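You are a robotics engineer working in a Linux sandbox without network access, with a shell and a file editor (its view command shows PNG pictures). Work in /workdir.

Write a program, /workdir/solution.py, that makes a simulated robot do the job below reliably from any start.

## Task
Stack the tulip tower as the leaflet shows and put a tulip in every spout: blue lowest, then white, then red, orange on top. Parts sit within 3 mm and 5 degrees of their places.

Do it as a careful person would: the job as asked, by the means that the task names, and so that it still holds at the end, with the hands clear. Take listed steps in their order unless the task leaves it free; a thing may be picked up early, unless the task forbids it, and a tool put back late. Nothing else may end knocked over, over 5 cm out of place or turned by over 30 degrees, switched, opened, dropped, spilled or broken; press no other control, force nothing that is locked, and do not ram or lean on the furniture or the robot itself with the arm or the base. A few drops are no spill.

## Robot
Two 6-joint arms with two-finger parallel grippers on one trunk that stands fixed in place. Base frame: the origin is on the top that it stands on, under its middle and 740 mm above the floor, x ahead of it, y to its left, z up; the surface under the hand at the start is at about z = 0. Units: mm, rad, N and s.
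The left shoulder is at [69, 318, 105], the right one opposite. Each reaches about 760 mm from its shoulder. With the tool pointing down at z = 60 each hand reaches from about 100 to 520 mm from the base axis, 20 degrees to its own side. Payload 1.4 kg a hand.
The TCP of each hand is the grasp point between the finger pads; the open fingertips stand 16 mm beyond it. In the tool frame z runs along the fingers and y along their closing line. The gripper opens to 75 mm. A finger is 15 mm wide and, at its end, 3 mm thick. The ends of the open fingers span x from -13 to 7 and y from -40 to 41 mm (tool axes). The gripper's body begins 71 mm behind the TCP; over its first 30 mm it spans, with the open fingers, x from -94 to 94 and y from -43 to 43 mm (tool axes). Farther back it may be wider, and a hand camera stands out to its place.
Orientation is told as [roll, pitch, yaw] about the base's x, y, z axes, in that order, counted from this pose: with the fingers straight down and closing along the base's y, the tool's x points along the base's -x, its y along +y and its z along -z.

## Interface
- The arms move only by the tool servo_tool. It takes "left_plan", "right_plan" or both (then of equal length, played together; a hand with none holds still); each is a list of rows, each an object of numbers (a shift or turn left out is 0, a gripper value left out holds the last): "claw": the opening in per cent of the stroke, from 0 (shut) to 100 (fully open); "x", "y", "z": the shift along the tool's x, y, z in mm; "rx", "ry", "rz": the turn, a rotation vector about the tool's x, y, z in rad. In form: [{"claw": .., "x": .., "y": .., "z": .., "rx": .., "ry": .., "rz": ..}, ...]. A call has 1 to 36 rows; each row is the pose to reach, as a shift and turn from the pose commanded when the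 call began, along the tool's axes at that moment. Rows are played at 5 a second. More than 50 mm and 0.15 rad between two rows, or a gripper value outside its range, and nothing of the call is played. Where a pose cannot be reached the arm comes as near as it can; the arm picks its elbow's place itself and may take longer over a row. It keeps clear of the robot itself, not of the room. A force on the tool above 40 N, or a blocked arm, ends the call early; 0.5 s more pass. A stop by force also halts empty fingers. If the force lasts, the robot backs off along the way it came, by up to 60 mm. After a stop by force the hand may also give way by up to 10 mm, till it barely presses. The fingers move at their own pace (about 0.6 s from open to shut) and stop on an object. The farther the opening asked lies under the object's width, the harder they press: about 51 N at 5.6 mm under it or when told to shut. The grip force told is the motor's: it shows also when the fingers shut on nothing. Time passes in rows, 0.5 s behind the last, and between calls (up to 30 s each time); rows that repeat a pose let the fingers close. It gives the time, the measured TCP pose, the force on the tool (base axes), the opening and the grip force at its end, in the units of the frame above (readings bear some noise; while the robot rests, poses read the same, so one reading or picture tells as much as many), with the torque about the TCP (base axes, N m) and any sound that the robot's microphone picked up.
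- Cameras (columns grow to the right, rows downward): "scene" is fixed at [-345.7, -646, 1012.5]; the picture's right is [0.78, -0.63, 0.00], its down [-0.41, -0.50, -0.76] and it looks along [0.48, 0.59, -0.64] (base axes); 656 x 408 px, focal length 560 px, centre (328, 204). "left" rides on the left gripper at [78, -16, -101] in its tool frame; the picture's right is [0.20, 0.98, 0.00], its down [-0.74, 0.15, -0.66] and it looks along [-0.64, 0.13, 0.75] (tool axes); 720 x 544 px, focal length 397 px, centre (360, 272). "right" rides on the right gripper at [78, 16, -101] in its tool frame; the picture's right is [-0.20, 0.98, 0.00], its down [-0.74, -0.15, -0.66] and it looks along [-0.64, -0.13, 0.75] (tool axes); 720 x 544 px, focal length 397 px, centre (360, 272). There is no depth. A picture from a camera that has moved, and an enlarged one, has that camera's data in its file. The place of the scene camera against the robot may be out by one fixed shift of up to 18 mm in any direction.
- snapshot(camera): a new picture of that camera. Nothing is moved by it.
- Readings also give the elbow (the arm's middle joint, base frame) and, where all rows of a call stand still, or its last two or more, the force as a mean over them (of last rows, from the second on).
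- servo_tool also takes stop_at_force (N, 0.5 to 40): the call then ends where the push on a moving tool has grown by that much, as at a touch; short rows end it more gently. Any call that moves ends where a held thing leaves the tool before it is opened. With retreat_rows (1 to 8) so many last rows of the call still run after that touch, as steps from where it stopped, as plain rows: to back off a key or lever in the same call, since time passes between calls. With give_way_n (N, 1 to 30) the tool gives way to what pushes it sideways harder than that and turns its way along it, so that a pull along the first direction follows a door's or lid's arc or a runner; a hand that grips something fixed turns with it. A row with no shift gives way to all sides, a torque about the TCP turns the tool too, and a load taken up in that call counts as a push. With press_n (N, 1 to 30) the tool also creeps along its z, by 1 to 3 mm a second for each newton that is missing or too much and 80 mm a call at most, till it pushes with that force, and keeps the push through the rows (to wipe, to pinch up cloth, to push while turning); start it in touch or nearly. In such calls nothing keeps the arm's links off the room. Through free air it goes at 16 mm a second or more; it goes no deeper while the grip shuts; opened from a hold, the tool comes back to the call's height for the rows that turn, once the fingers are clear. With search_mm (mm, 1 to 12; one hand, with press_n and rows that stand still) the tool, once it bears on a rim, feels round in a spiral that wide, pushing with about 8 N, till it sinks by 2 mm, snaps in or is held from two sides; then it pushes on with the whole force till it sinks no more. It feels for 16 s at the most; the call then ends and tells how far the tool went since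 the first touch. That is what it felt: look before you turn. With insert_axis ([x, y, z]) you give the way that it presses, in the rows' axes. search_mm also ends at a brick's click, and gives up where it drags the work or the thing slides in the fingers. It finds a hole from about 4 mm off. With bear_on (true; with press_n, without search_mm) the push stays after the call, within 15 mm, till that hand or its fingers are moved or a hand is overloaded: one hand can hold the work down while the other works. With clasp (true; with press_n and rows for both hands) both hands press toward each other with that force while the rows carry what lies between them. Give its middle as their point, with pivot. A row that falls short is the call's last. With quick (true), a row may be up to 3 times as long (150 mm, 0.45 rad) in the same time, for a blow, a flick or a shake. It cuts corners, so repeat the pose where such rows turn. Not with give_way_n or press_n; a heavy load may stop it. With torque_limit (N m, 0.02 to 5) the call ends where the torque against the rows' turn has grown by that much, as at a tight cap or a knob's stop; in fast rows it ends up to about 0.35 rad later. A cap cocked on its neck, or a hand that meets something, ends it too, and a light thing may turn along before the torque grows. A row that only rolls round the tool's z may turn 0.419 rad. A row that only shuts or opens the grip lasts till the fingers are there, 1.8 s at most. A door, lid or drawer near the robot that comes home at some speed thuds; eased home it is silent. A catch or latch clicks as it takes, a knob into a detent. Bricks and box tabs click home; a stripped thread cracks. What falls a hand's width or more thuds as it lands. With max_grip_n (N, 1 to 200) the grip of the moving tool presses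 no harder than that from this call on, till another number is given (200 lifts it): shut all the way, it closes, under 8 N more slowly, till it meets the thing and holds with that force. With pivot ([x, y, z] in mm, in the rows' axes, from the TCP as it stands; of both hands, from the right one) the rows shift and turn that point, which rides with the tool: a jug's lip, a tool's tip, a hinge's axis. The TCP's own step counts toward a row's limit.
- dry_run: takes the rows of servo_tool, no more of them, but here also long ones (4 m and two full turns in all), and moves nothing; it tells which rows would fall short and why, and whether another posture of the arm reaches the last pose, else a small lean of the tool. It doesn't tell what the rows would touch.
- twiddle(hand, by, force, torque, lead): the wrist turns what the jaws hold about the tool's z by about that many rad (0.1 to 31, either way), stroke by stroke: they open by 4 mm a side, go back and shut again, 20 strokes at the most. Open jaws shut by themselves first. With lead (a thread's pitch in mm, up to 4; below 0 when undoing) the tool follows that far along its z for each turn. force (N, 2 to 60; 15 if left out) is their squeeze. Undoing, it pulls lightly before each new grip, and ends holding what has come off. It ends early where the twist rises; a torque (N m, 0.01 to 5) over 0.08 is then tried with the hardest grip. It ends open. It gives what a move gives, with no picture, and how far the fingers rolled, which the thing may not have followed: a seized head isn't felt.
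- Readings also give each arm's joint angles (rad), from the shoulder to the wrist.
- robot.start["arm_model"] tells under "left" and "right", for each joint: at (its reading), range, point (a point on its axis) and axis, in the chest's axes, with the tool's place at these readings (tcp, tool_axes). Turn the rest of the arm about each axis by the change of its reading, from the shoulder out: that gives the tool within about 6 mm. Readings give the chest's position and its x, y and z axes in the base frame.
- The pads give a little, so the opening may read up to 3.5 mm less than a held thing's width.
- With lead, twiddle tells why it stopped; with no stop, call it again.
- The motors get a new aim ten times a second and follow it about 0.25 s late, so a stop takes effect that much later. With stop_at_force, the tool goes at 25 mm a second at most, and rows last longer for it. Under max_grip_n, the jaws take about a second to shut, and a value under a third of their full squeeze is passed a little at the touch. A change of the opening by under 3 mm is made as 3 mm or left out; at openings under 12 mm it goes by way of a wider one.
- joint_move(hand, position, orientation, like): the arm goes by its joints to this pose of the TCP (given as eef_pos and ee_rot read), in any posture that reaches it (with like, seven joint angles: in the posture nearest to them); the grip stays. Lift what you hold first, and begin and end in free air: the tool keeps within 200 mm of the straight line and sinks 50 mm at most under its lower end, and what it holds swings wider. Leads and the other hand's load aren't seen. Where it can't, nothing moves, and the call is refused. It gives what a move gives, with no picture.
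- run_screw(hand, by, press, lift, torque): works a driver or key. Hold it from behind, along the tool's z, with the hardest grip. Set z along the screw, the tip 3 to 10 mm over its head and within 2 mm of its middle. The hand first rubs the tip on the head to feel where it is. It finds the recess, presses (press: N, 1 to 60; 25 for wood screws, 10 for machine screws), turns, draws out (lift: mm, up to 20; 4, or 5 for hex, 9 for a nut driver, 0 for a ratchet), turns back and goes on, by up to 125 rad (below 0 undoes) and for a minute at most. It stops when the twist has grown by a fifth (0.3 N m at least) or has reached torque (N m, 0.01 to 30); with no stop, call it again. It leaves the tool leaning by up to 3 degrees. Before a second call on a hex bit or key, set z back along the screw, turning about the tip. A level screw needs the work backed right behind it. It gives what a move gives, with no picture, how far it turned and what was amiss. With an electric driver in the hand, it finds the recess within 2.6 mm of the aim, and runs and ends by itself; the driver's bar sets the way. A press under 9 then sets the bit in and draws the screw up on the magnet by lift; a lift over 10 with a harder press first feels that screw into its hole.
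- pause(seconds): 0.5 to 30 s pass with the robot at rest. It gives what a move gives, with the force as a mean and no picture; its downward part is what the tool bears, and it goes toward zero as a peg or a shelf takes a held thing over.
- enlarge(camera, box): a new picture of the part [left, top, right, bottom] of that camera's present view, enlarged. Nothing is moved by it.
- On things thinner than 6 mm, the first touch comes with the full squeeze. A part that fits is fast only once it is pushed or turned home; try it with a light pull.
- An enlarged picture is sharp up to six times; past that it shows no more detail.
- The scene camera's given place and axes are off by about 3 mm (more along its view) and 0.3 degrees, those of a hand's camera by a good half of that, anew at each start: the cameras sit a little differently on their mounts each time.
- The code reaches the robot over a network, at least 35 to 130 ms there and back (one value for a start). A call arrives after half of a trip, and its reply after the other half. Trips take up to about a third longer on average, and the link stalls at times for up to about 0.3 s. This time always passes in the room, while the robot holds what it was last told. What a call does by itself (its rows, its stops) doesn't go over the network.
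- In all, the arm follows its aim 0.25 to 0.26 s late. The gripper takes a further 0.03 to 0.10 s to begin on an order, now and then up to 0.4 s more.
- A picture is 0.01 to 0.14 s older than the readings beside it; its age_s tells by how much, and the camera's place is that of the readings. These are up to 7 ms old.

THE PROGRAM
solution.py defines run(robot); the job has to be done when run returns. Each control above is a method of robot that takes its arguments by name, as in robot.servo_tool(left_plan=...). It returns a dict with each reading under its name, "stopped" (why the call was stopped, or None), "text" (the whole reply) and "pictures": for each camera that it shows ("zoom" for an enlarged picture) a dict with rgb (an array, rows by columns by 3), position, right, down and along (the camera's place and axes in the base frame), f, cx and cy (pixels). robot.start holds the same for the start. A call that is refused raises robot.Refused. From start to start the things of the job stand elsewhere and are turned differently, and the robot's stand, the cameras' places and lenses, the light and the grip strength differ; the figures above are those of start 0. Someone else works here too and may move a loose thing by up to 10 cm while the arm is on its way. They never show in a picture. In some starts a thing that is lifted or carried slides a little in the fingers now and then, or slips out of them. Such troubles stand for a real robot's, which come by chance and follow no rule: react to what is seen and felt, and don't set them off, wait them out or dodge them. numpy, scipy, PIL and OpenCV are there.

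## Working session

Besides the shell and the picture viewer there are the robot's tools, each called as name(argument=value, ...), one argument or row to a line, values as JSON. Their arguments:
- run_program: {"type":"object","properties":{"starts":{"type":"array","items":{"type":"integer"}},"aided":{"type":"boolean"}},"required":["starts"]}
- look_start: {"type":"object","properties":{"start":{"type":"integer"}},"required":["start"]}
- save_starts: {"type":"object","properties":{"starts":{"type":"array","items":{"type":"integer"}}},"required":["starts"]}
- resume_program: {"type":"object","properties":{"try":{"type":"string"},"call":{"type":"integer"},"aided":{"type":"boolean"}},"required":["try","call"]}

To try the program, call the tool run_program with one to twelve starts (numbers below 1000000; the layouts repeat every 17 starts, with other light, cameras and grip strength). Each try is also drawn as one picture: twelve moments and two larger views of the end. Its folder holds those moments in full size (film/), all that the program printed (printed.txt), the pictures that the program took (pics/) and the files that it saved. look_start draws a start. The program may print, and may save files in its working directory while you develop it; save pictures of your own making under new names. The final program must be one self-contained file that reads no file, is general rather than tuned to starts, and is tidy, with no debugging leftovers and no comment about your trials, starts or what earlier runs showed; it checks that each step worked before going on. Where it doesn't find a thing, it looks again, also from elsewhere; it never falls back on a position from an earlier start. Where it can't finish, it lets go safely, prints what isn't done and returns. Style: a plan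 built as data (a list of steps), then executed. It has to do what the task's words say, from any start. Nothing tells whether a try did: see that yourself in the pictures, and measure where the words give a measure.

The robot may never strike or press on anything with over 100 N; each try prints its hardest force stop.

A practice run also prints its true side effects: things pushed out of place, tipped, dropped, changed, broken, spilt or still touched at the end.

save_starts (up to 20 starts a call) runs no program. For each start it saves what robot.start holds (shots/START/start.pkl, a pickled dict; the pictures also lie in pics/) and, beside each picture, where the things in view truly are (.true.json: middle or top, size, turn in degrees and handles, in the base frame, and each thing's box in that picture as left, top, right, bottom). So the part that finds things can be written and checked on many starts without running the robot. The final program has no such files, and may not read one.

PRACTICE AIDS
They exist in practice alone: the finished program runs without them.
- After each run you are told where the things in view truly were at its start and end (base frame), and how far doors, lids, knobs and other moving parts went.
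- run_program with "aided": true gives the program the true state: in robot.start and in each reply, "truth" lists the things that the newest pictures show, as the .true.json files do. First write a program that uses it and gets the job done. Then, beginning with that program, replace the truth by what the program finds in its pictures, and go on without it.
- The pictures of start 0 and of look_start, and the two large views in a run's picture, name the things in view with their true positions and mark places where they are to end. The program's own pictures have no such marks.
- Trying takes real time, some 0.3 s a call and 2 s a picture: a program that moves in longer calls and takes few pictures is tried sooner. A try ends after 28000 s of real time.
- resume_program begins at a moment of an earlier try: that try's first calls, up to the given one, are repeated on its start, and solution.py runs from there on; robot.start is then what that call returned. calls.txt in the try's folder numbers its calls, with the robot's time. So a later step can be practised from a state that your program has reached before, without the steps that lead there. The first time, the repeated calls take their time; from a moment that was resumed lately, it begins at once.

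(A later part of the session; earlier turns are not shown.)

View /tmp/a.png

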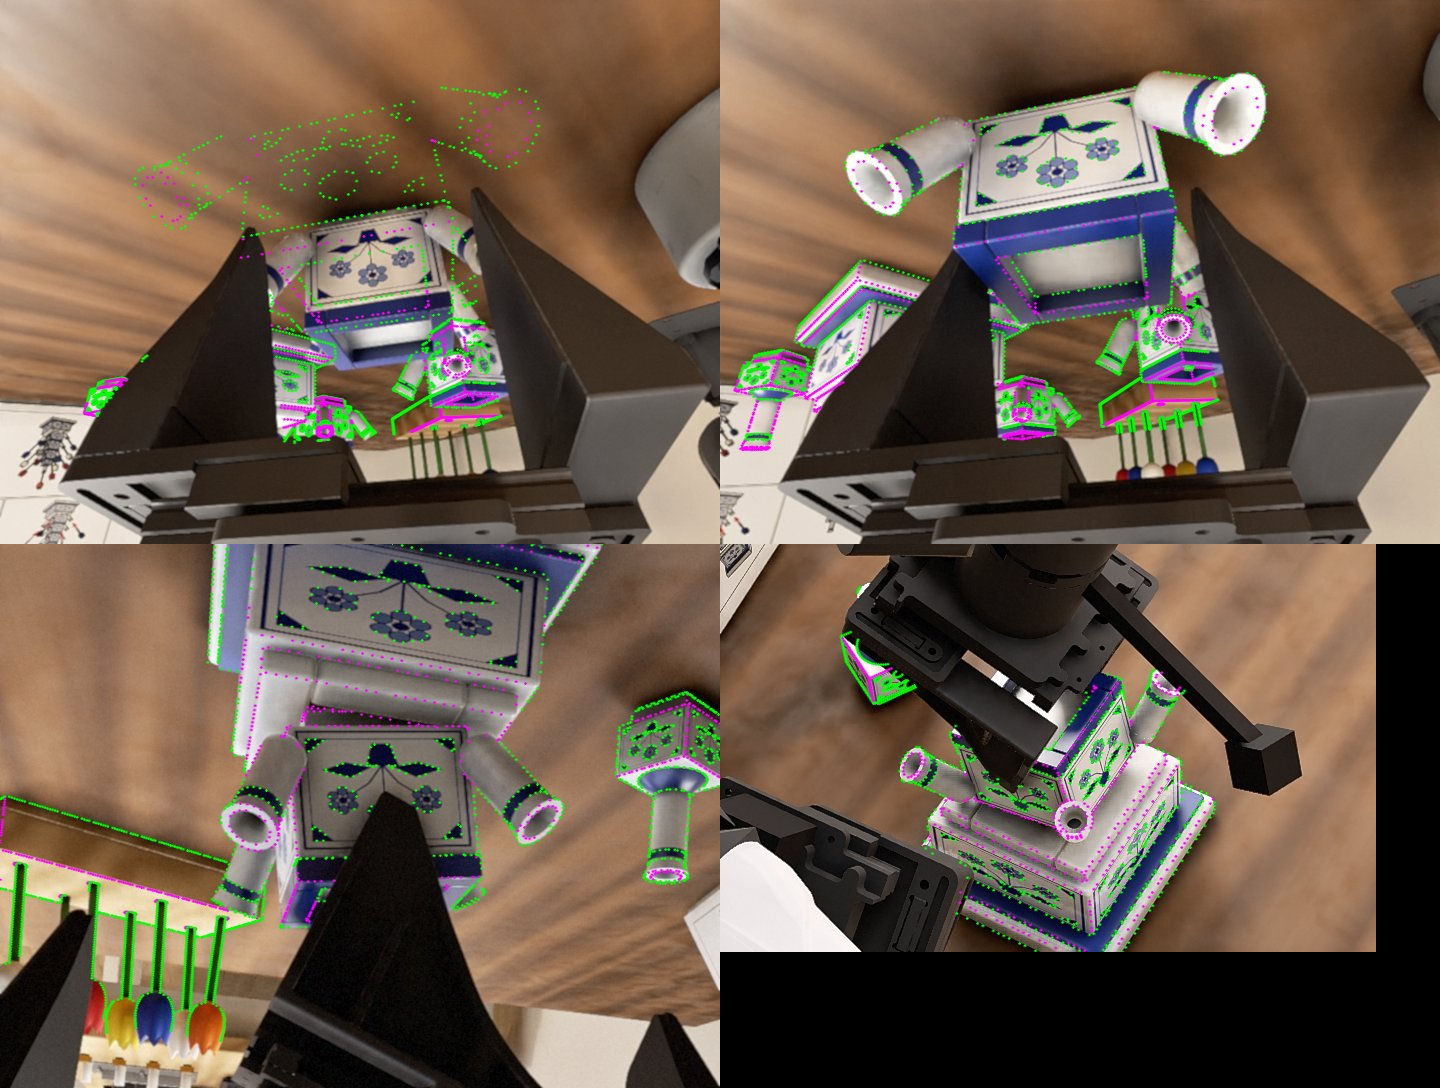

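```bash
cd /workdir/dev; ls -la; wc -l p*.py; cat mk.sh; cat z_dev.py x5.py
```

```text
total 708
drwxr-xr-x 2 agent agent   4096 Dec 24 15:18 .
drwxr-xr-x 8 agent agent   4096 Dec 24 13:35 ..
-rw-r--r-- 1 agent agent   3277 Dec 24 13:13 cal0.py
-rw-r--r-- 1 agent agent   3076 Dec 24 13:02 cal1.py
-rw-r--r-- 1 agent agent    874 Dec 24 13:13 cal2.py
-rw-r--r-- 1 agent agent   1366 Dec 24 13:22 cal3.py
-rw-r--r-- 1 agent agent   2044 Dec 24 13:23 cal4.py
-rw-r--r-- 1 agent agent   1361 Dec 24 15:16 drv.py
-rw-r--r-- 1 agent agent    494 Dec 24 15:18 drv2.py
-rw-r--r-- 1 agent agent   1370 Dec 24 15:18 drv3.py
-rw-r--r-- 1 agent agent   1662 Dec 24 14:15 dv.py
-rw-r--r-- 1 agent agent    359 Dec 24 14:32 ed.py
-rw-r--r-- 1 agent agent 218484 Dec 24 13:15 err0.pkl
-rw-r--r-- 1 agent agent   1775 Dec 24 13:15 err1.py
-rw-r--r-- 1 agent agent 218484 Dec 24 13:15 err17.pkl
-rw-r--r-- 1 agent agent   2016 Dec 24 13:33 err2.py
-rw-r--r-- 1 agent agent   1890 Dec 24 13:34 err3.py
-rw-r--r-- 1 agent agent    198 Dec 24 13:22 g1.py
-rw-r--r-- 1 agent agent   1106 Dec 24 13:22 g2.py
-rw-r--r-- 1 agent agent    294 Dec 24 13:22 g3.py
-rw-r--r-- 1 agent agent    936 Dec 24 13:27 g4.py
-rw-r--r-- 1 agent agent   3460 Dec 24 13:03 kin0.py
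-rwxr-xr-x 1 agent agent    239 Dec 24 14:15 mk.sh
-rw-r--r-- 1 agent agent   2595 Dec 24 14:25 p1_geometry.py
-rw-r--r-- 1 agent agent   9888 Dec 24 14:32 p2_shapes.py
-rw-r--r-- 1 agent agent   6400 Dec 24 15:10 p3_parts.py
-rw-r--r-- 1 agent agent  14130 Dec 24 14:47 p4_vision.py
-rw-r--r-- 1 agent agent   5248 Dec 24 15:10 p4b_finding.py
-rw-r--r-- 1 agent agent   4990 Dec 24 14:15 p5_kinematics.py
-rw-r--r-- 1 agent agent  11593 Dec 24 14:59 p6_arm.py
-rw-r--r-- 1 agent agent   6131 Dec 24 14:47 p7_paths.py
-rw-r--r-- 1 agent agent  15777 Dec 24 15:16 p8_bench.py
-rw-r--r-- 1 agent agent   7735 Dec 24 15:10 p9_grasps.py
-rw-r--r-- 1 agent agent   9570 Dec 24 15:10 p9b_handling.py
-rw-r--r-- 1 agent agent   4099 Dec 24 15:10 p9c_plan.py
-rw-r--r-- 1 agent agent   1808 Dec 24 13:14 par.pkl
-rw-r--r-- 1 agent agent   1146 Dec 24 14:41 rp.py
-rw-r--r-- 1 agent agent   1004 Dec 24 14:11 t1.py
-rw-r--r-- 1 agent agent    389 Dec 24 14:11 t2.py
-rw-r--r-- 1 agent agent   1337 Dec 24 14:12 t3.py
-rw-r--r-- 1 agent agent   1501 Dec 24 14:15 t4.py
-rw-r--r-- 1 agent agent    327 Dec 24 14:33 t5.py
-rw-r--r-- 1 agent agent    591 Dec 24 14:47 t6.py
-rw-r--r-- 1 agent agent   1177 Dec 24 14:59 t7.py
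-rw-r--r-- 1 agent agent   2467 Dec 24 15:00 t8.py
-rw-r--r-- 1 agent agent   1026 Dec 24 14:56 t9.py
-rw-r--r-- 1 agent agent    810 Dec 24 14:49 w.py
-rw-r--r-- 1 agent agent   1636 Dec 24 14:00 x1.py
-rw-r--r-- 1 agent agent   1622 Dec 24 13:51 x2.py
-rw-r--r-- 1 agent agent   2398 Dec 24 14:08 x3.py
-rw-r--r-- 1 agent agent    315 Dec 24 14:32 x4.py
-rw-r--r-- 1 agent agent    446 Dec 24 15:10 x5.py
-rw-r--r-- 1 agent agent   4059 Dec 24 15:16 z_dev.py
   97 p1_geometry.py
  171 p2_shapes.py
  156 p3_parts.py
  284 p4_vision.py
  108 p4b_finding.py
  102 p5_kinematics.py
  218 p6_arm.py
  113 p7_paths.py
  279 p8_bench.py
  160 p9_grasps.py
  197 p9b_handling.py
   95 p9c_plan.py
 1980 total
#!/bin/bash
# usage: mk.sh [extra files]  -> /workdir/solution.py
cd /workdir/dev
cat $(ls p[0-9]*_*.py | tr _ ! | LC_ALL=C sort | tr ! _) "$@" > /workdir/solution.py
python -m py_compile /workdir/solution.py && wc -l /workdir/solution.py


# ---- development hooks (never part of the final program)
import pickle, time, os
from PIL import Image
np.set_printoptions(precision=1, suppress=True, linewidth=200)
TIMES, T0 = {}, time.time()
def LOG(*a):
    with open('dev.log', 'a') as f: print(*a, file=f)
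class Recorder:
    def __init__(self, robot):
        self._r, self.start, self.Refused, self.n, self.t = robot, robot.start, robot.Refused, 0, 0
        self.f = open('calls.pkl', 'wb'); pickle.dump(robot.start, self.f); self.truth = None
    def __getattr__(self, name):
        def call(**kw):
            t0 = time.time()
            try: r = getattr(self._r, name)(**kw); e = TIMES.setdefault(name + ':' + kw.get('camera', ''), [0, 0]); e[0] += 1; e[1] += time.time() - t0
            except self.Refused as e:
                pickle.dump((name, None, str(e)), self.f); LOG('REFUSED', name, e); raise
            self.n += 1; self.t = r.get('time_s', self.t)
            s = {k: v for k, v in r.items() if k != 'pictures'}
            s['pictures'] = {c: dict(p, rgb=cv2.imencode('.png', np.asarray(p['rgb']), [cv2.IMWRITE_PNG_COMPRESSION, 1])[1]) for c, p in r.get('pictures', {}).items()}
            pickle.dump((name, kw, s), self.f); self.f.flush()
            if r.get('truth'): self.truth = r['truth']
            if r.get('stopped'): LOG('STOPPED', self.n, r['stopped'])
            return r
        return call
def _draw(view, bodies, others):
    im = np.clip(255 * (view.rgb / 255) ** .8, 0, 255).astype(np.uint8).copy()
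    S = solids_of(dict.fromkeys(list(bodies) + list(others)))
    for b in bodies:
        e = Edges(view, b.shape, b.pose, S, 500)
        for p, w in zip(e.pixels, e.weights):
            cv2.circle(im, tuple(np.rint(p * 16).astype(int)), 12, (0, 255, 0) if w > .5 else (255, 0, 255), -1, cv2.LINE_AA, 4)
    return im
_fit = Bench.fit
_count = itertools.count()
DRAW = True
def _dev_fit(self, views, groups, needed=(), **o):
    k = next(_count); t = time.process_time()
    made = []
    init = Fit.__init__
    def spy(f, *a, **kw):
        init(f, *a, **kw); made.append(f)
        txt = ' '.join('%s:%.2f/%d' % (v.name[0], f.share(view=v), f.expected(view=v)) for v in views)
        txt += ' | ' + ' '.join('%s:%.2f/%d' % (b.kind.name[:5], f.share(b), f.expected(b)) for g in groups for b in g if b in needed or f.expected(b) > 30 and f.share(b) < .2)
        for a_ in self.arms:
            if a_.tool in f.slots:
                d = offset(f.before[a_.tool][0], a_.tool.local, a_.tool.anchor); txt += ' | %s %s %s' % (a_.name[0], d[:3], d[3:] / DEG) if abs(d[:3]).max() > 2 else ''
        for b in needed:
            d = offset(f.before[b][0], b.local, b.anchor); txt += ' | %s %s %s' % (b.kind.name[:5], d[:3], d[3:] / DEG) if abs(d * [1, 1, 1, 60, 60, 60]).max() > .7 else ''
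        LOG('  fit', k, 'call', getattr(self.robot, 'n', 0), txt, '%.1fs' % (time.process_time() - t))
        if DRAW:
            os.makedirs('fits', exist_ok=True)
            for v in views: Image.fromarray(_draw(v, [b for g in groups for b in g], self.bodies())).save('fits/%03d_%s.jpg' % (k, v.name), quality=85)
    Fit.__init__ = spy
    try: r = _fit(self, views, groups, needed, **o)
    finally: Fit.__init__ = init
    if r is None: LOG('  fit', k, 'REJECTED')
    return r
Bench.fit = _dev_fit
_rec = recognise
def recognise(view, kinds, spot, known, fallen):
    t = time.process_time(); s, k, p = _rec(view, kinds, spot, known, fallen)
    LOG('  recognise', view.name, spot[:2], '%.2f' % s, k and (k.name, p[:3, 3], round(np.degrees(np.arccos(min(1, p[2, 2]))))), '%.1fs' % (time.process_time() - t))
    return s, k, p
KINDS = {k.name: k for k in CHINA + list(TULIPS.values()) + [SOME_TULIP, HOLDER, LEAFLET]}
def dump_world(bench, name='world.pkl'):
    th = bench.things
    pickle.dump(dict(things=[(t.kind.name, t.pose, th.index(t.parent) if t.parent in th else None, t.seat) for t in th],
                     scene=(bench.scene.camera.local, bench.scene.f), arms=[(a.errors, a.doubt, a.motors, a.way) for a in bench.arms]), open(name, 'wb'))


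def run(robot):
    bench = Bench(Recorder(robot))
    try:
        try:
            bench.survey()
        finally:
            dump_world(bench)
        job = Job(bench)
        for step in PLAN:
            job.fulfil(step)
            if not job.done(step):
                print('NOT DONE', step)
                break
    finally:
        dump_world(bench, 'end.pkl')
        LOG({k: (n, round(t / n, 2)) for k, (n, t) in TIMES.items()})
```

```bash
cd /workdir/dev; cat p1*.py p2*.py p3*.py
```

```text
import contextlib
import copy
import itertools
from dataclasses import dataclass, field

import cv2
import numpy as np
from scipy import linalg, ndimage
from scipy.optimize import linear_sum_assignment
from scipy.sparse import csgraph
from scipy.spatial import ConvexHull
from scipy.spatial.distance import cdist
from scipy.spatial.transform import Rotation

# ---------------------------------------------------------------- geometry (mm, rad, 4 x 4 poses)

EX, EY, EZ = np.eye(3)
DEG = np.pi / 180


def unit(v):
    v = np.asarray(v, float)
    return v / np.maximum(np.linalg.norm(v, axis=-1, keepdims=True), 1e-9)


def norm(v):
    return np.linalg.norm(v, axis=-1)


def rot(vector):
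    return Rotation.from_rotvec(np.asarray(vector, float)).as_matrix()


def rotvec(matrix):
    return Rotation.from_matrix(matrix).as_rotvec()


def frame(position=(0, 0, 0), turn=np.eye(3)):
    position, turn = np.asarray(position, float), np.asarray(turn, float)
    pose = np.zeros(np.broadcast_shapes(position.shape[:-1], turn.shape[:-2]) + (4, 4))
    pose[..., :3, :3], pose[..., :3, 3], pose[..., 3, 3] = turn, position, 1
    return pose


def spin(vector):
    return frame(turn=rot(vector))


def inv(pose):
    back = np.swapaxes(pose[..., :3, :3], -1, -2)
    return frame(-(back @ pose[..., :3, 3:])[..., 0], back)


def place(pose, points):
    return np.asarray(points, float) @ pose[:3, :3].T + pose[:3, 3]


def shifted(pose, by):
    return frame(by) @ pose


def nudged(pose, step, centre):
    """The pose turned by step[3:] about a centre and shifted by step[:3]."""
    return frame(centre + step[:3]) @ spin(step[3:]) @ frame(-centre) @ pose


def offset(start, end, centre):
    """The step with which nudged() takes start to end."""
    change = end @ inv(start)
    return np.r_[place(change, centre) - centre, rotvec(change[:3, :3])]


def turn_between(a, b):
    a, b = unit(a), unit(b)
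    return unit(np.cross(a, b)) * np.arctan2(norm(np.cross(a, b)), a @ b)


def angle_between(a, b):
    return np.arccos(np.clip(np.sum(unit(a) * unit(b), -1), -1, 1))


def along(position, axis):
    """A frame at a position with its z along an axis."""
    return frame(position, rot(turn_between(EZ, axis)) if unit(axis)[2] > -0.999 else rot(EX * np.pi))


def blend(start, end, share):
    step = offset(start, end, start[:3, 3])
    return nudged(start, step * share, start[:3, 3])


def ring(count):
    angle = (np.arange(count) + 0.5) * 2 * np.pi / count
    return np.c_[np.cos(angle), np.sin(angle), np.zeros(count)]


QUARTERS = [spin(EZ * k * np.pi / 2) for k in range(4)]


# ---------------------------------------------------------------- shapes: convex solids and their edges

OTHER, WHITE, BLUE, GREEN, RED, ORANGE, YELLOW, BEECH, BLACK, PAINTED, BLOSSOM = range(11)
PLANES = 16
PETALS = ring(6)[:, :2]
HALF_MOTIF = [[(0.5, 1), (0.37, 1), (0.5, 0.845)], [(0.5, 0), (0.37, 0), (0.5, 0.135)],
              [(0.4, 0.307), (0.222, 0.382), (0.044, 0.278), (0.246, 0.235)], PETALS * (0.103, 0.142) + (0.28, 0.605)]
MOTIF = (HALF_MOTIF + [np.multiply(outline, (-1, 1)) for outline in HALF_MOTIF]
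         + [[(-0.106, 0.265), (0.106, 0.265), (0.064, 0.052), (-0.064, 0.052)], PETALS * (0.133, 0.183) + (0, 0.775)])


class Shape:
    """Convex solids for sight lines and clearance, their visible edges, and beads (spheres) that fill them."""

    def __init__(self, spacing=2.0):
        self.spacing = spacing
        self.planes, self.corners, self.paints = [], [], []
        self.marks, self.limbs, self.beads = [], [], []

    def hull(self, corners, paint):
        corners = np.asarray(corners, float)
        planes = np.unique(ConvexHull(corners).equations.round(5), axis=0)
        self.planes.append(np.resize(planes, (PLANES, 4)))
        self.corners.append(corners)
        self.paints.append(paint)

    def count(self, length):
        return max(1, round(length / self.spacing))

    def line(self, start, end, towards=(0, 0, 0), facing=(0, 0, 0)):
        """A straight edge. A painted one has its blue side towards, on a face that looks along facing."""
        start, end = np.asarray(start, float), np.asarray(end, float)
        count = self.count(norm(end - start))
        for share in (np.arange(count) + 0.5) / count:
            self.marks.append(np.r_[start + share * (end - start), unit(end - start), towards, facing])

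    def circle(self, pose, radius):
        for out in ring(self.count(2 * np.pi * radius)):
            self.marks.append(np.r_[place(pose, out * radius), pose[:3, :3] @ np.cross(EZ, out), np.zeros(6)])

    def box(self, low, high, paint, pose=np.eye(4), bevel=0.0):
        corners = np.array(list(itertools.product(*zip(low, high))), float)
        self.hull(place(pose, corners), paint)
        if bevel is not None:
            inner = place(pose, corners - np.sign(corners - corners.mean(0)) * bevel)
            for i, bit in itertools.product(range(8), (1, 2, 4)):
                if not i & bit:
                    self.line(inner[i], inner[i | bit])

    def string(self, start, end, radius, step=None):
        count = int(np.ceil(norm(np.subtract(end, start)) / (step or max(1.3 * radius, 6)))) + 1
        self.beads += [np.r_[point, radius] for point in np.linspace(start, end, count)]

    def foot(self, width, height):
        """A square plug with a chamfered end."""
        low, high = (width / 2 - 1.6) * np.array([1, 1, 0]), width / 2 * np.array([1, 1, 0])
        self.hull([place(quarter, p) for quarter in QUARTERS for p in (low, high + 1.7 * EZ, high + height * EZ)], WHITE)
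        for quarter, turned in zip(QUARTERS, QUARTERS[1:] + QUARTERS[:1]):
            for corner in (low, high + 1.7 * EZ):
                self.line(place(quarter, corner), place(turned, corner))
            self.line(place(quarter, high + 1.7 * EZ), place(quarter, high + height * EZ))

    def block(self, width, foot, top, paint, bevel=0.0):
        self.box((-width / 2, -width / 2, foot), (width / 2, width / 2, top), paint, bevel=bevel)

    def rim(self, width, hollow, foot, top, paint, bevel=0.0):
        """Four walls round a square recess."""
        for quarter in QUARTERS:
            self.box((hollow / 2, -width / 2, foot), (width / 2, width / 2, top), paint, quarter, None)
            for half in (width / 2 - bevel, hollow / 2 + bevel):
                for a, b in (((-half, top - bevel), (half, top - bevel)), ((-half, foot), (half, foot)),
                             ((half, foot), (half, top - bevel))):
                    self.line(place(quarter, (half, *a)), place(quarter, (half, *b)))

    def lathe(self, pose, profile, circles=(), outlined=True):
        """A turned body from rows of (height, radius, paint up to the next row)."""
        for (z0, r0, paint), (z1, r1, _) in zip(profile, profile[1:]):
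            self.hull(place(pose, np.r_[ring(12) * r0 + EZ * z0, ring(12) * r1 + EZ * z1]), paint)
            count = self.count(z1 - z0) if outlined else 0
            for share in (np.arange(count) + 0.5) / max(count, 1):
                self.limbs.append(np.r_[place(pose, EZ * (z0 + share * (z1 - z0))), pose[:3, 2],
                                        r0 + share * (r1 - r0), (r1 - r0) / (z1 - z0)])
        for height, radius in circles:
            self.circle(pose @ frame(EZ * height), radius)

    def decorate(self, width, span, foot, top):
        """The blue motif, span wide, on the four sides of a block."""
        for quarter, outline in itertools.product(QUARTERS, MOTIF):
            points = place(quarter, [(width / 2, u * span, foot + v * (top - foot)) for u, v in outline])
            for a, b in zip(points, np.roll(points, -1, 0)):
                inward = np.cross(quarter[:3, 0], unit(b - a))
                self.line(a, b, inward * np.sign(inward @ (points.mean(0) - a)), quarter[:3, 0])

    def add(self, other, pose):
        """Takes in the solids and edges of another shape."""
        turn = pose[:3, :3].T
        self.planes += list(other.planes @ inv(pose))
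        self.corners += [place(pose, corners) for corners in other.corners]
        self.paints += list(other.paints)
        self.marks += list(other.marks @ linalg.block_diag(*[turn] * 4) + np.r_[pose[:3, 3], np.zeros(9)])
        self.limbs += list(other.limbs @ linalg.block_diag(turn, turn, np.eye(2)) + np.r_[pose[:3, 3], np.zeros(5)])

    def done(self):
        self.planes, self.paints = np.array(self.planes), np.array(self.paints)
        self.centres = np.array([(c.min(0) + c.max(0)) / 2 for c in self.corners])
        self.radii = np.array([norm(c - m).max() for c, m in zip(self.corners, self.centres)])
        self.marks, self.limbs = np.reshape(self.marks, (-1, 12)), np.reshape(self.limbs, (-1, 8))
        self.beads = np.reshape(self.beads, (-1, 4))
        self.vertices = np.concatenate(self.corners)
        self.middle = (self.vertices.min(0) + self.vertices.max(0)) / 2
        self.reach = norm(self.vertices - self.middle).max()
        return self

    def edges(self, eye):
        """Rows of (point, tangent, blue side, face normal) with the outlines as seen from eye."""
        centre, axis, radius, slope = self.limbs[:, :3], self.limbs[:, 3:6], self.limbs[:, 6], self.limbs[:, 7]
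        height = np.sum((eye - centre) * axis, 1)
        across = eye - centre - height[:, None] * axis
        cos = np.clip((radius + slope * height) / np.maximum(norm(across), 1e-6), -1, 1)[:, None]
        rows = [self.marks]
        for side in (1, -1):
            out = cos * unit(across) + side * np.sqrt(1 - cos ** 2) * np.cross(axis, unit(across))
            tangent = unit(axis + slope[:, None] * out) * (abs(cos) < 0.97)
            rows.append(np.c_[centre + radius[:, None] * out, tangent, np.zeros((len(out), 6))])
        return np.concatenate(rows)


class Solids:
    """Shapes at their poses, gathered for ray casts and distances."""

    def __init__(self, placed):
        placed = list(placed)
        planes = [np.zeros((0, PLANES, 4))] + [shape.planes @ inv(pose) for shape, pose in placed]
        self.planes = np.concatenate(planes).astype(np.float32)
        self.centres = np.concatenate([np.zeros((0, 3))] + [place(pose, shape.centres) for shape, pose in placed])
        self.radii = np.concatenate([[]] + [shape.radii for shape, _ in placed])
        self.paints = np.concatenate([[]] + [shape.paints for shape, _ in placed]).astype(int)
        self.middles = np.reshape([place(pose, shape.middle) for shape, pose in placed], (-1, 3))
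        self.reaches = np.array([shape.reach for shape, _ in placed])
        self.firsts = np.cumsum([0] + [len(shape.radii) for shape, _ in placed])

    def cast(self, eye, rays, shrink=0.0):
        """Distance to the first solid along each unit ray (inf for none), and its number (-1)."""
        to = self.centres - eye
        ray, solid = np.nonzero(np.maximum(rays @ to.T, 0) ** 2 >= np.sum(to ** 2, 1) - self.radii ** 2)
        start = (self.planes @ np.r_[eye, 1].astype(np.float32))[solid] + np.float32(shrink)
        rate = (self.planes[solid, :, :3] @ rays[ray, :, None].astype(np.float32))[..., 0]
        cut = -start / np.where(abs(rate) < 1e-7, 1e-7, rate)
        enter = np.where(rate <= -1e-7, cut, 0).max(1, initial=0)
        leave = np.where(rate > -1e-7, cut, np.inf).min(1, initial=np.inf)
        hits = np.flatnonzero((enter > 0) & (enter < leave))
        hits = hits[np.argsort(-enter[hits])]
        depth, which = np.full(len(rays), np.inf), np.full(len(rays), -1)
        depth[ray[hits]], which[ray[hits]] = enter[hits], solid[hits]
        return depth, which

    def distance(self, points, most):
        """Distance from each point to the nearest solid, no more than that point's most."""
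        nearest = np.array(most, float)
        point, group = np.nonzero(cdist(points, self.middles) < self.reaches + nearest[:, None])
        counts = np.diff(self.firsts)[group]
        point = np.repeat(point, counts)
        solid = np.arange(len(point)) + np.repeat(self.firsts[group] + counts - np.cumsum(counts), counts)
        rough = norm(points[point] - self.centres[solid]) - self.radii[solid]
        point, solid, rough = (column[rough < nearest[point]] for column in (point, solid, rough))
        planes = self.planes[solid]
        gaps = (planes[..., :3] @ points[point, :, None].astype(np.float32))[..., 0] + planes[..., 3]
        np.minimum.at(nearest, point, np.maximum(gaps.max(1, initial=-np.inf), rough))
        return nearest


# ---------------------------------------------------------------- the things of the job; origins are at their feet

SPOUT_LEAN = 35 * DEG
SPOUT = [(-36, 4, WHITE), (-32, 7.2, WHITE), (-8.9, 7.2, BLUE), (-5.4, 7.2, WHITE), (0, 8.7, WHITE)]
SPOUT_CIRCLES = [(-8.9, 7.2), (-5.4, 7.2), (0, 8.7), (0, 6.2)]


def spout_frames(width):
    """The mouths of a tier's spouts, z pointing out of them."""
    mouth = frame((width / np.sqrt(2) + 21.1, 0, 45.9), rot(EY * SPOUT_LEAN))
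    return [quarter @ spin(EZ * np.pi / 4) @ mouth for quarter in QUARTERS]


def tier_shape(width, foot, hollow):
    shape = Shape()
    shape.foot(foot, 9)
    shape.block(width, 9, 50.8, PAINTED, 0.3)
    shape.decorate(width, 0.809 * width, 13.6, 45.3)
    shape.rim(width + 0.5, hollow, 50.8, 58, BLUE, 0.2)
    for mouth in spout_frames(width):
        shape.lathe(mouth, SPOUT, SPOUT_CIRCLES)
        shape.string(place(mouth, -29 * EZ), place(mouth, -5 * EZ), 9)
    for quarter in QUARTERS:
        shape.string(place(quarter, (width / 2 - 11, width / 2 - 11, 12)),
                     place(quarter, (width / 2 - 11, width / 2 - 11, 48)), 14)
    return shape.done()


def plinth_shape():
    shape = Shape(3.0)
    shape.block(114.3, 0, 13, WHITE, 0.5)
    shape.block(105.9, 13, 15.5, BLUE, 0.2)
    shape.block(90, 15.5, 51.8, PAINTED, 0.5)
    shape.decorate(90, 73, 20.1, 47.5)
    shape.rim(79.2, 45.4, 51.8, 60, WHITE, 0.4)
    return shape.done()


def spire_shape():
    shape = Shape(1.2)
    shape.foot(25.8, 7.6)
    shape.block(33.3, 7.6, 29.8, PAINTED, 0.4)
    shape.decorate(33.3, 26.8, 10.3, 27.5)
    neck = [(29.8, 13.6, BLUE), (36.3, 7.25, WHITE), (61.1, 7.25, BLUE), (64.8, 7.25, WHITE), (70, 8.6, WHITE)]
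    shape.lathe(np.eye(4), neck, [row[:2] for row in neck] + [(70, 6)])
    shape.string(40 * EZ, 64 * EZ, 9)
    shape.string(17 * EZ, 17 * EZ, 22)
    return shape.done()


TULIP_HEAD = [(83, 3.5), (84.5, 7.5), (87, 9.5), (91, 11.2), (96, 12), (101, 11.9), (107, 11)]
TULIP_MIDDLE, TULIP_TOP = 98, 115
HOLES = [np.array([x, y, 8.5]) for x in (-23, 23) for y in (-69, -23, 23, 69)]
HOLE_DEPTH = 23.5


def tulip_shape(paint):
    shape = Shape(1.5)
    shape.lathe(np.eye(4), [(0, 1.4, GREEN), (1.6, 2.7, GREEN), (83, 2.7, GREEN)], [(0, 1.2)])
    shape.lathe(np.eye(4), [(*row, paint) for row in TULIP_HEAD])
    shape.lathe(np.eye(4), [(107, 11, BLACK), (TULIP_TOP, 9.5, BLACK)], outlined=False)
    shape.string(3 * EZ, 80 * EZ, 3.5, 7)
    shape.string(94 * EZ, 105 * EZ, 12)
    return shape.done()


def holder_shape():
    shape = Shape(1.5)
    shape.box((-42.4, -88.3, 0), (42.4, 88.3, 32), BEECH, bevel=0.3)
    for hole in HOLES:
        shape.circle(frame(hole + HOLE_DEPTH * EZ), 3.6)
    return shape.done()


def leaflet_shape():
    shape = Shape(8.0)
    shape.box((0, -202, 0), (1.5, 202, 305), WHITE, spin(EY * 0.52), 0)
    shape.box((2, -202, 0), (150, 202, 1.5), OTHER, bevel=None)
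    return shape.done()


def resting_poses(shape, balance):
    """The poses in which a shape can lie on the table, tipped about its y; balance is the height of its weight."""
    outline = shape.vertices[:, [0, 2]]
    hull, poses = ConvexHull(outline), []
    for (x, z, depth), ends in zip(hull.equations, hull.simplices):
        first, second = (outline[ends] - (0, balance)) @ (z, -x)
        if first * second < 0 and x > -1e-6 and abs(first - second) > 15:
            turn = spin(EY * np.arctan2(x, -z))
            poses.append(shifted(turn, -place(turn, shape.middle) * (1, 1, 0) - depth * EZ))
    return sorted(poses, key=lambda pose: -pose[2, 2])


def grip_pose(tilt, x, z, short=0.0):
    """The tool's pose in a thing's frame: leaning by tilt degrees, and stopping short of the point x, 0, z."""
    return frame((x, 0, z), rot(-tilt * DEG * EY) @ TOOL_DOWN) @ frame(-short * EZ)


@dataclass(eq=False)
class Kind:
    """What a thing looks like, how it can lie, how to take it, and the seats that it offers to others.

    Grips are pairs of a tool pose and its cost; width is what they hold; entry is how deep it goes into a seat.
    """
    name: str
    shape: Shape
    telltales: tuple
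    turns: int = 4
    rests: list = field(default_factory=lambda: [np.eye(4)])
    width: float = 0.0
    grips: list = ()
    entry: float = 0.0
    seats: dict = field(default_factory=dict)

    @property
    def is_tulip(self):
        return self.turns > 4

    @property
    def opening(self):
        return min(self.width + (15 if self.is_tulip else 20), OPEN_GAP)


def tier_kind(name, width, foot, hollow):
    shape = tier_shape(width, foot, hollow)
    seats = {"top": [frame(50.8 * EZ)], "spout": [mouth @ frame(-SPOUT_DEPTH * EZ) for mouth in spout_frames(width)]}
    grips = [(grip_pose(*row), min(((row[0] - 25) / 22) ** 2, 9)) for row in TIER_GRIPS]
    return Kind(name, shape, (BLUE, WHITE), 4, resting_poses(shape, 31), width, grips, 7.2, seats)


def tulip_kind(name, paint):
    shape = tulip_shape(paint)
    grips = [(grip_pose(tilt, 0, TULIP_MIDDLE, short), ((tilt - 15) / 35) ** 2 + short / 5)
             for short, least in ((0, -20), (9, 40)) for tilt in range(least, 121, 10)]
    return Kind(name, shape, (paint, GREEN), 24, resting_poses(shape, 82)[:1], 23, grips, SPOUT_DEPTH)


TOOL_DOWN = np.diag([-1.0, 1, -1])
TIER_GRIPS = [(-45, -11, 66), (-38, -9, 64), (-30, -6, 61), (-20, -6, 59), (-10, -4, 56), (0, -3, 53), (10, -3, 50),
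              (20, -2, 47), (30, -1, 46), (40, 0, 47), (50, 0, 50), (60, 2, 53), (70, 6, 54)]
OPEN_GAP = 75.0
SPOUT_DEPTH = 30.0
PLINTH = Kind("plinth", plinth_shape(), (BLUE, WHITE), seats={"top": [frame(51.2 * EZ)]})
LARGE = tier_kind("large tier", 58, 44, 40.8)
MEDIUM = tier_kind("medium tier", 50, 39.3, 33.5)
SMALL = tier_kind("small tier", 42, 32, 27)
SPIRE = Kind("spire", spire_shape(), (BLUE, WHITE), 4, resting_poses(spire_shape(), 24), 33.3,
             [(grip_pose(tilt, 0, 25, 7), ((tilt - 25) / 30) ** 2) for tilt in range(0, 100, 8)], 7.2,
             {"spout": [frame((70 - SPOUT_DEPTH) * EZ)]})
TULIPS = {paint: tulip_kind(name + " tulip", paint) for paint, name in
          ((BLUE, "blue"), (WHITE, "white"), (RED, "red"), (ORANGE, "orange"), (YELLOW, "yellow"))}
SOME_TULIP = tulip_kind("tulip", BLOSSOM)
HOLDER = Kind("holder", holder_shape(), (RED, YELLOW, BEECH), 2, seats={"hole": [frame(hole) for hole in HOLES]})
LEAFLET = Kind("leaflet", leaflet_shape(), (WHITE, WHITE), 1)
```

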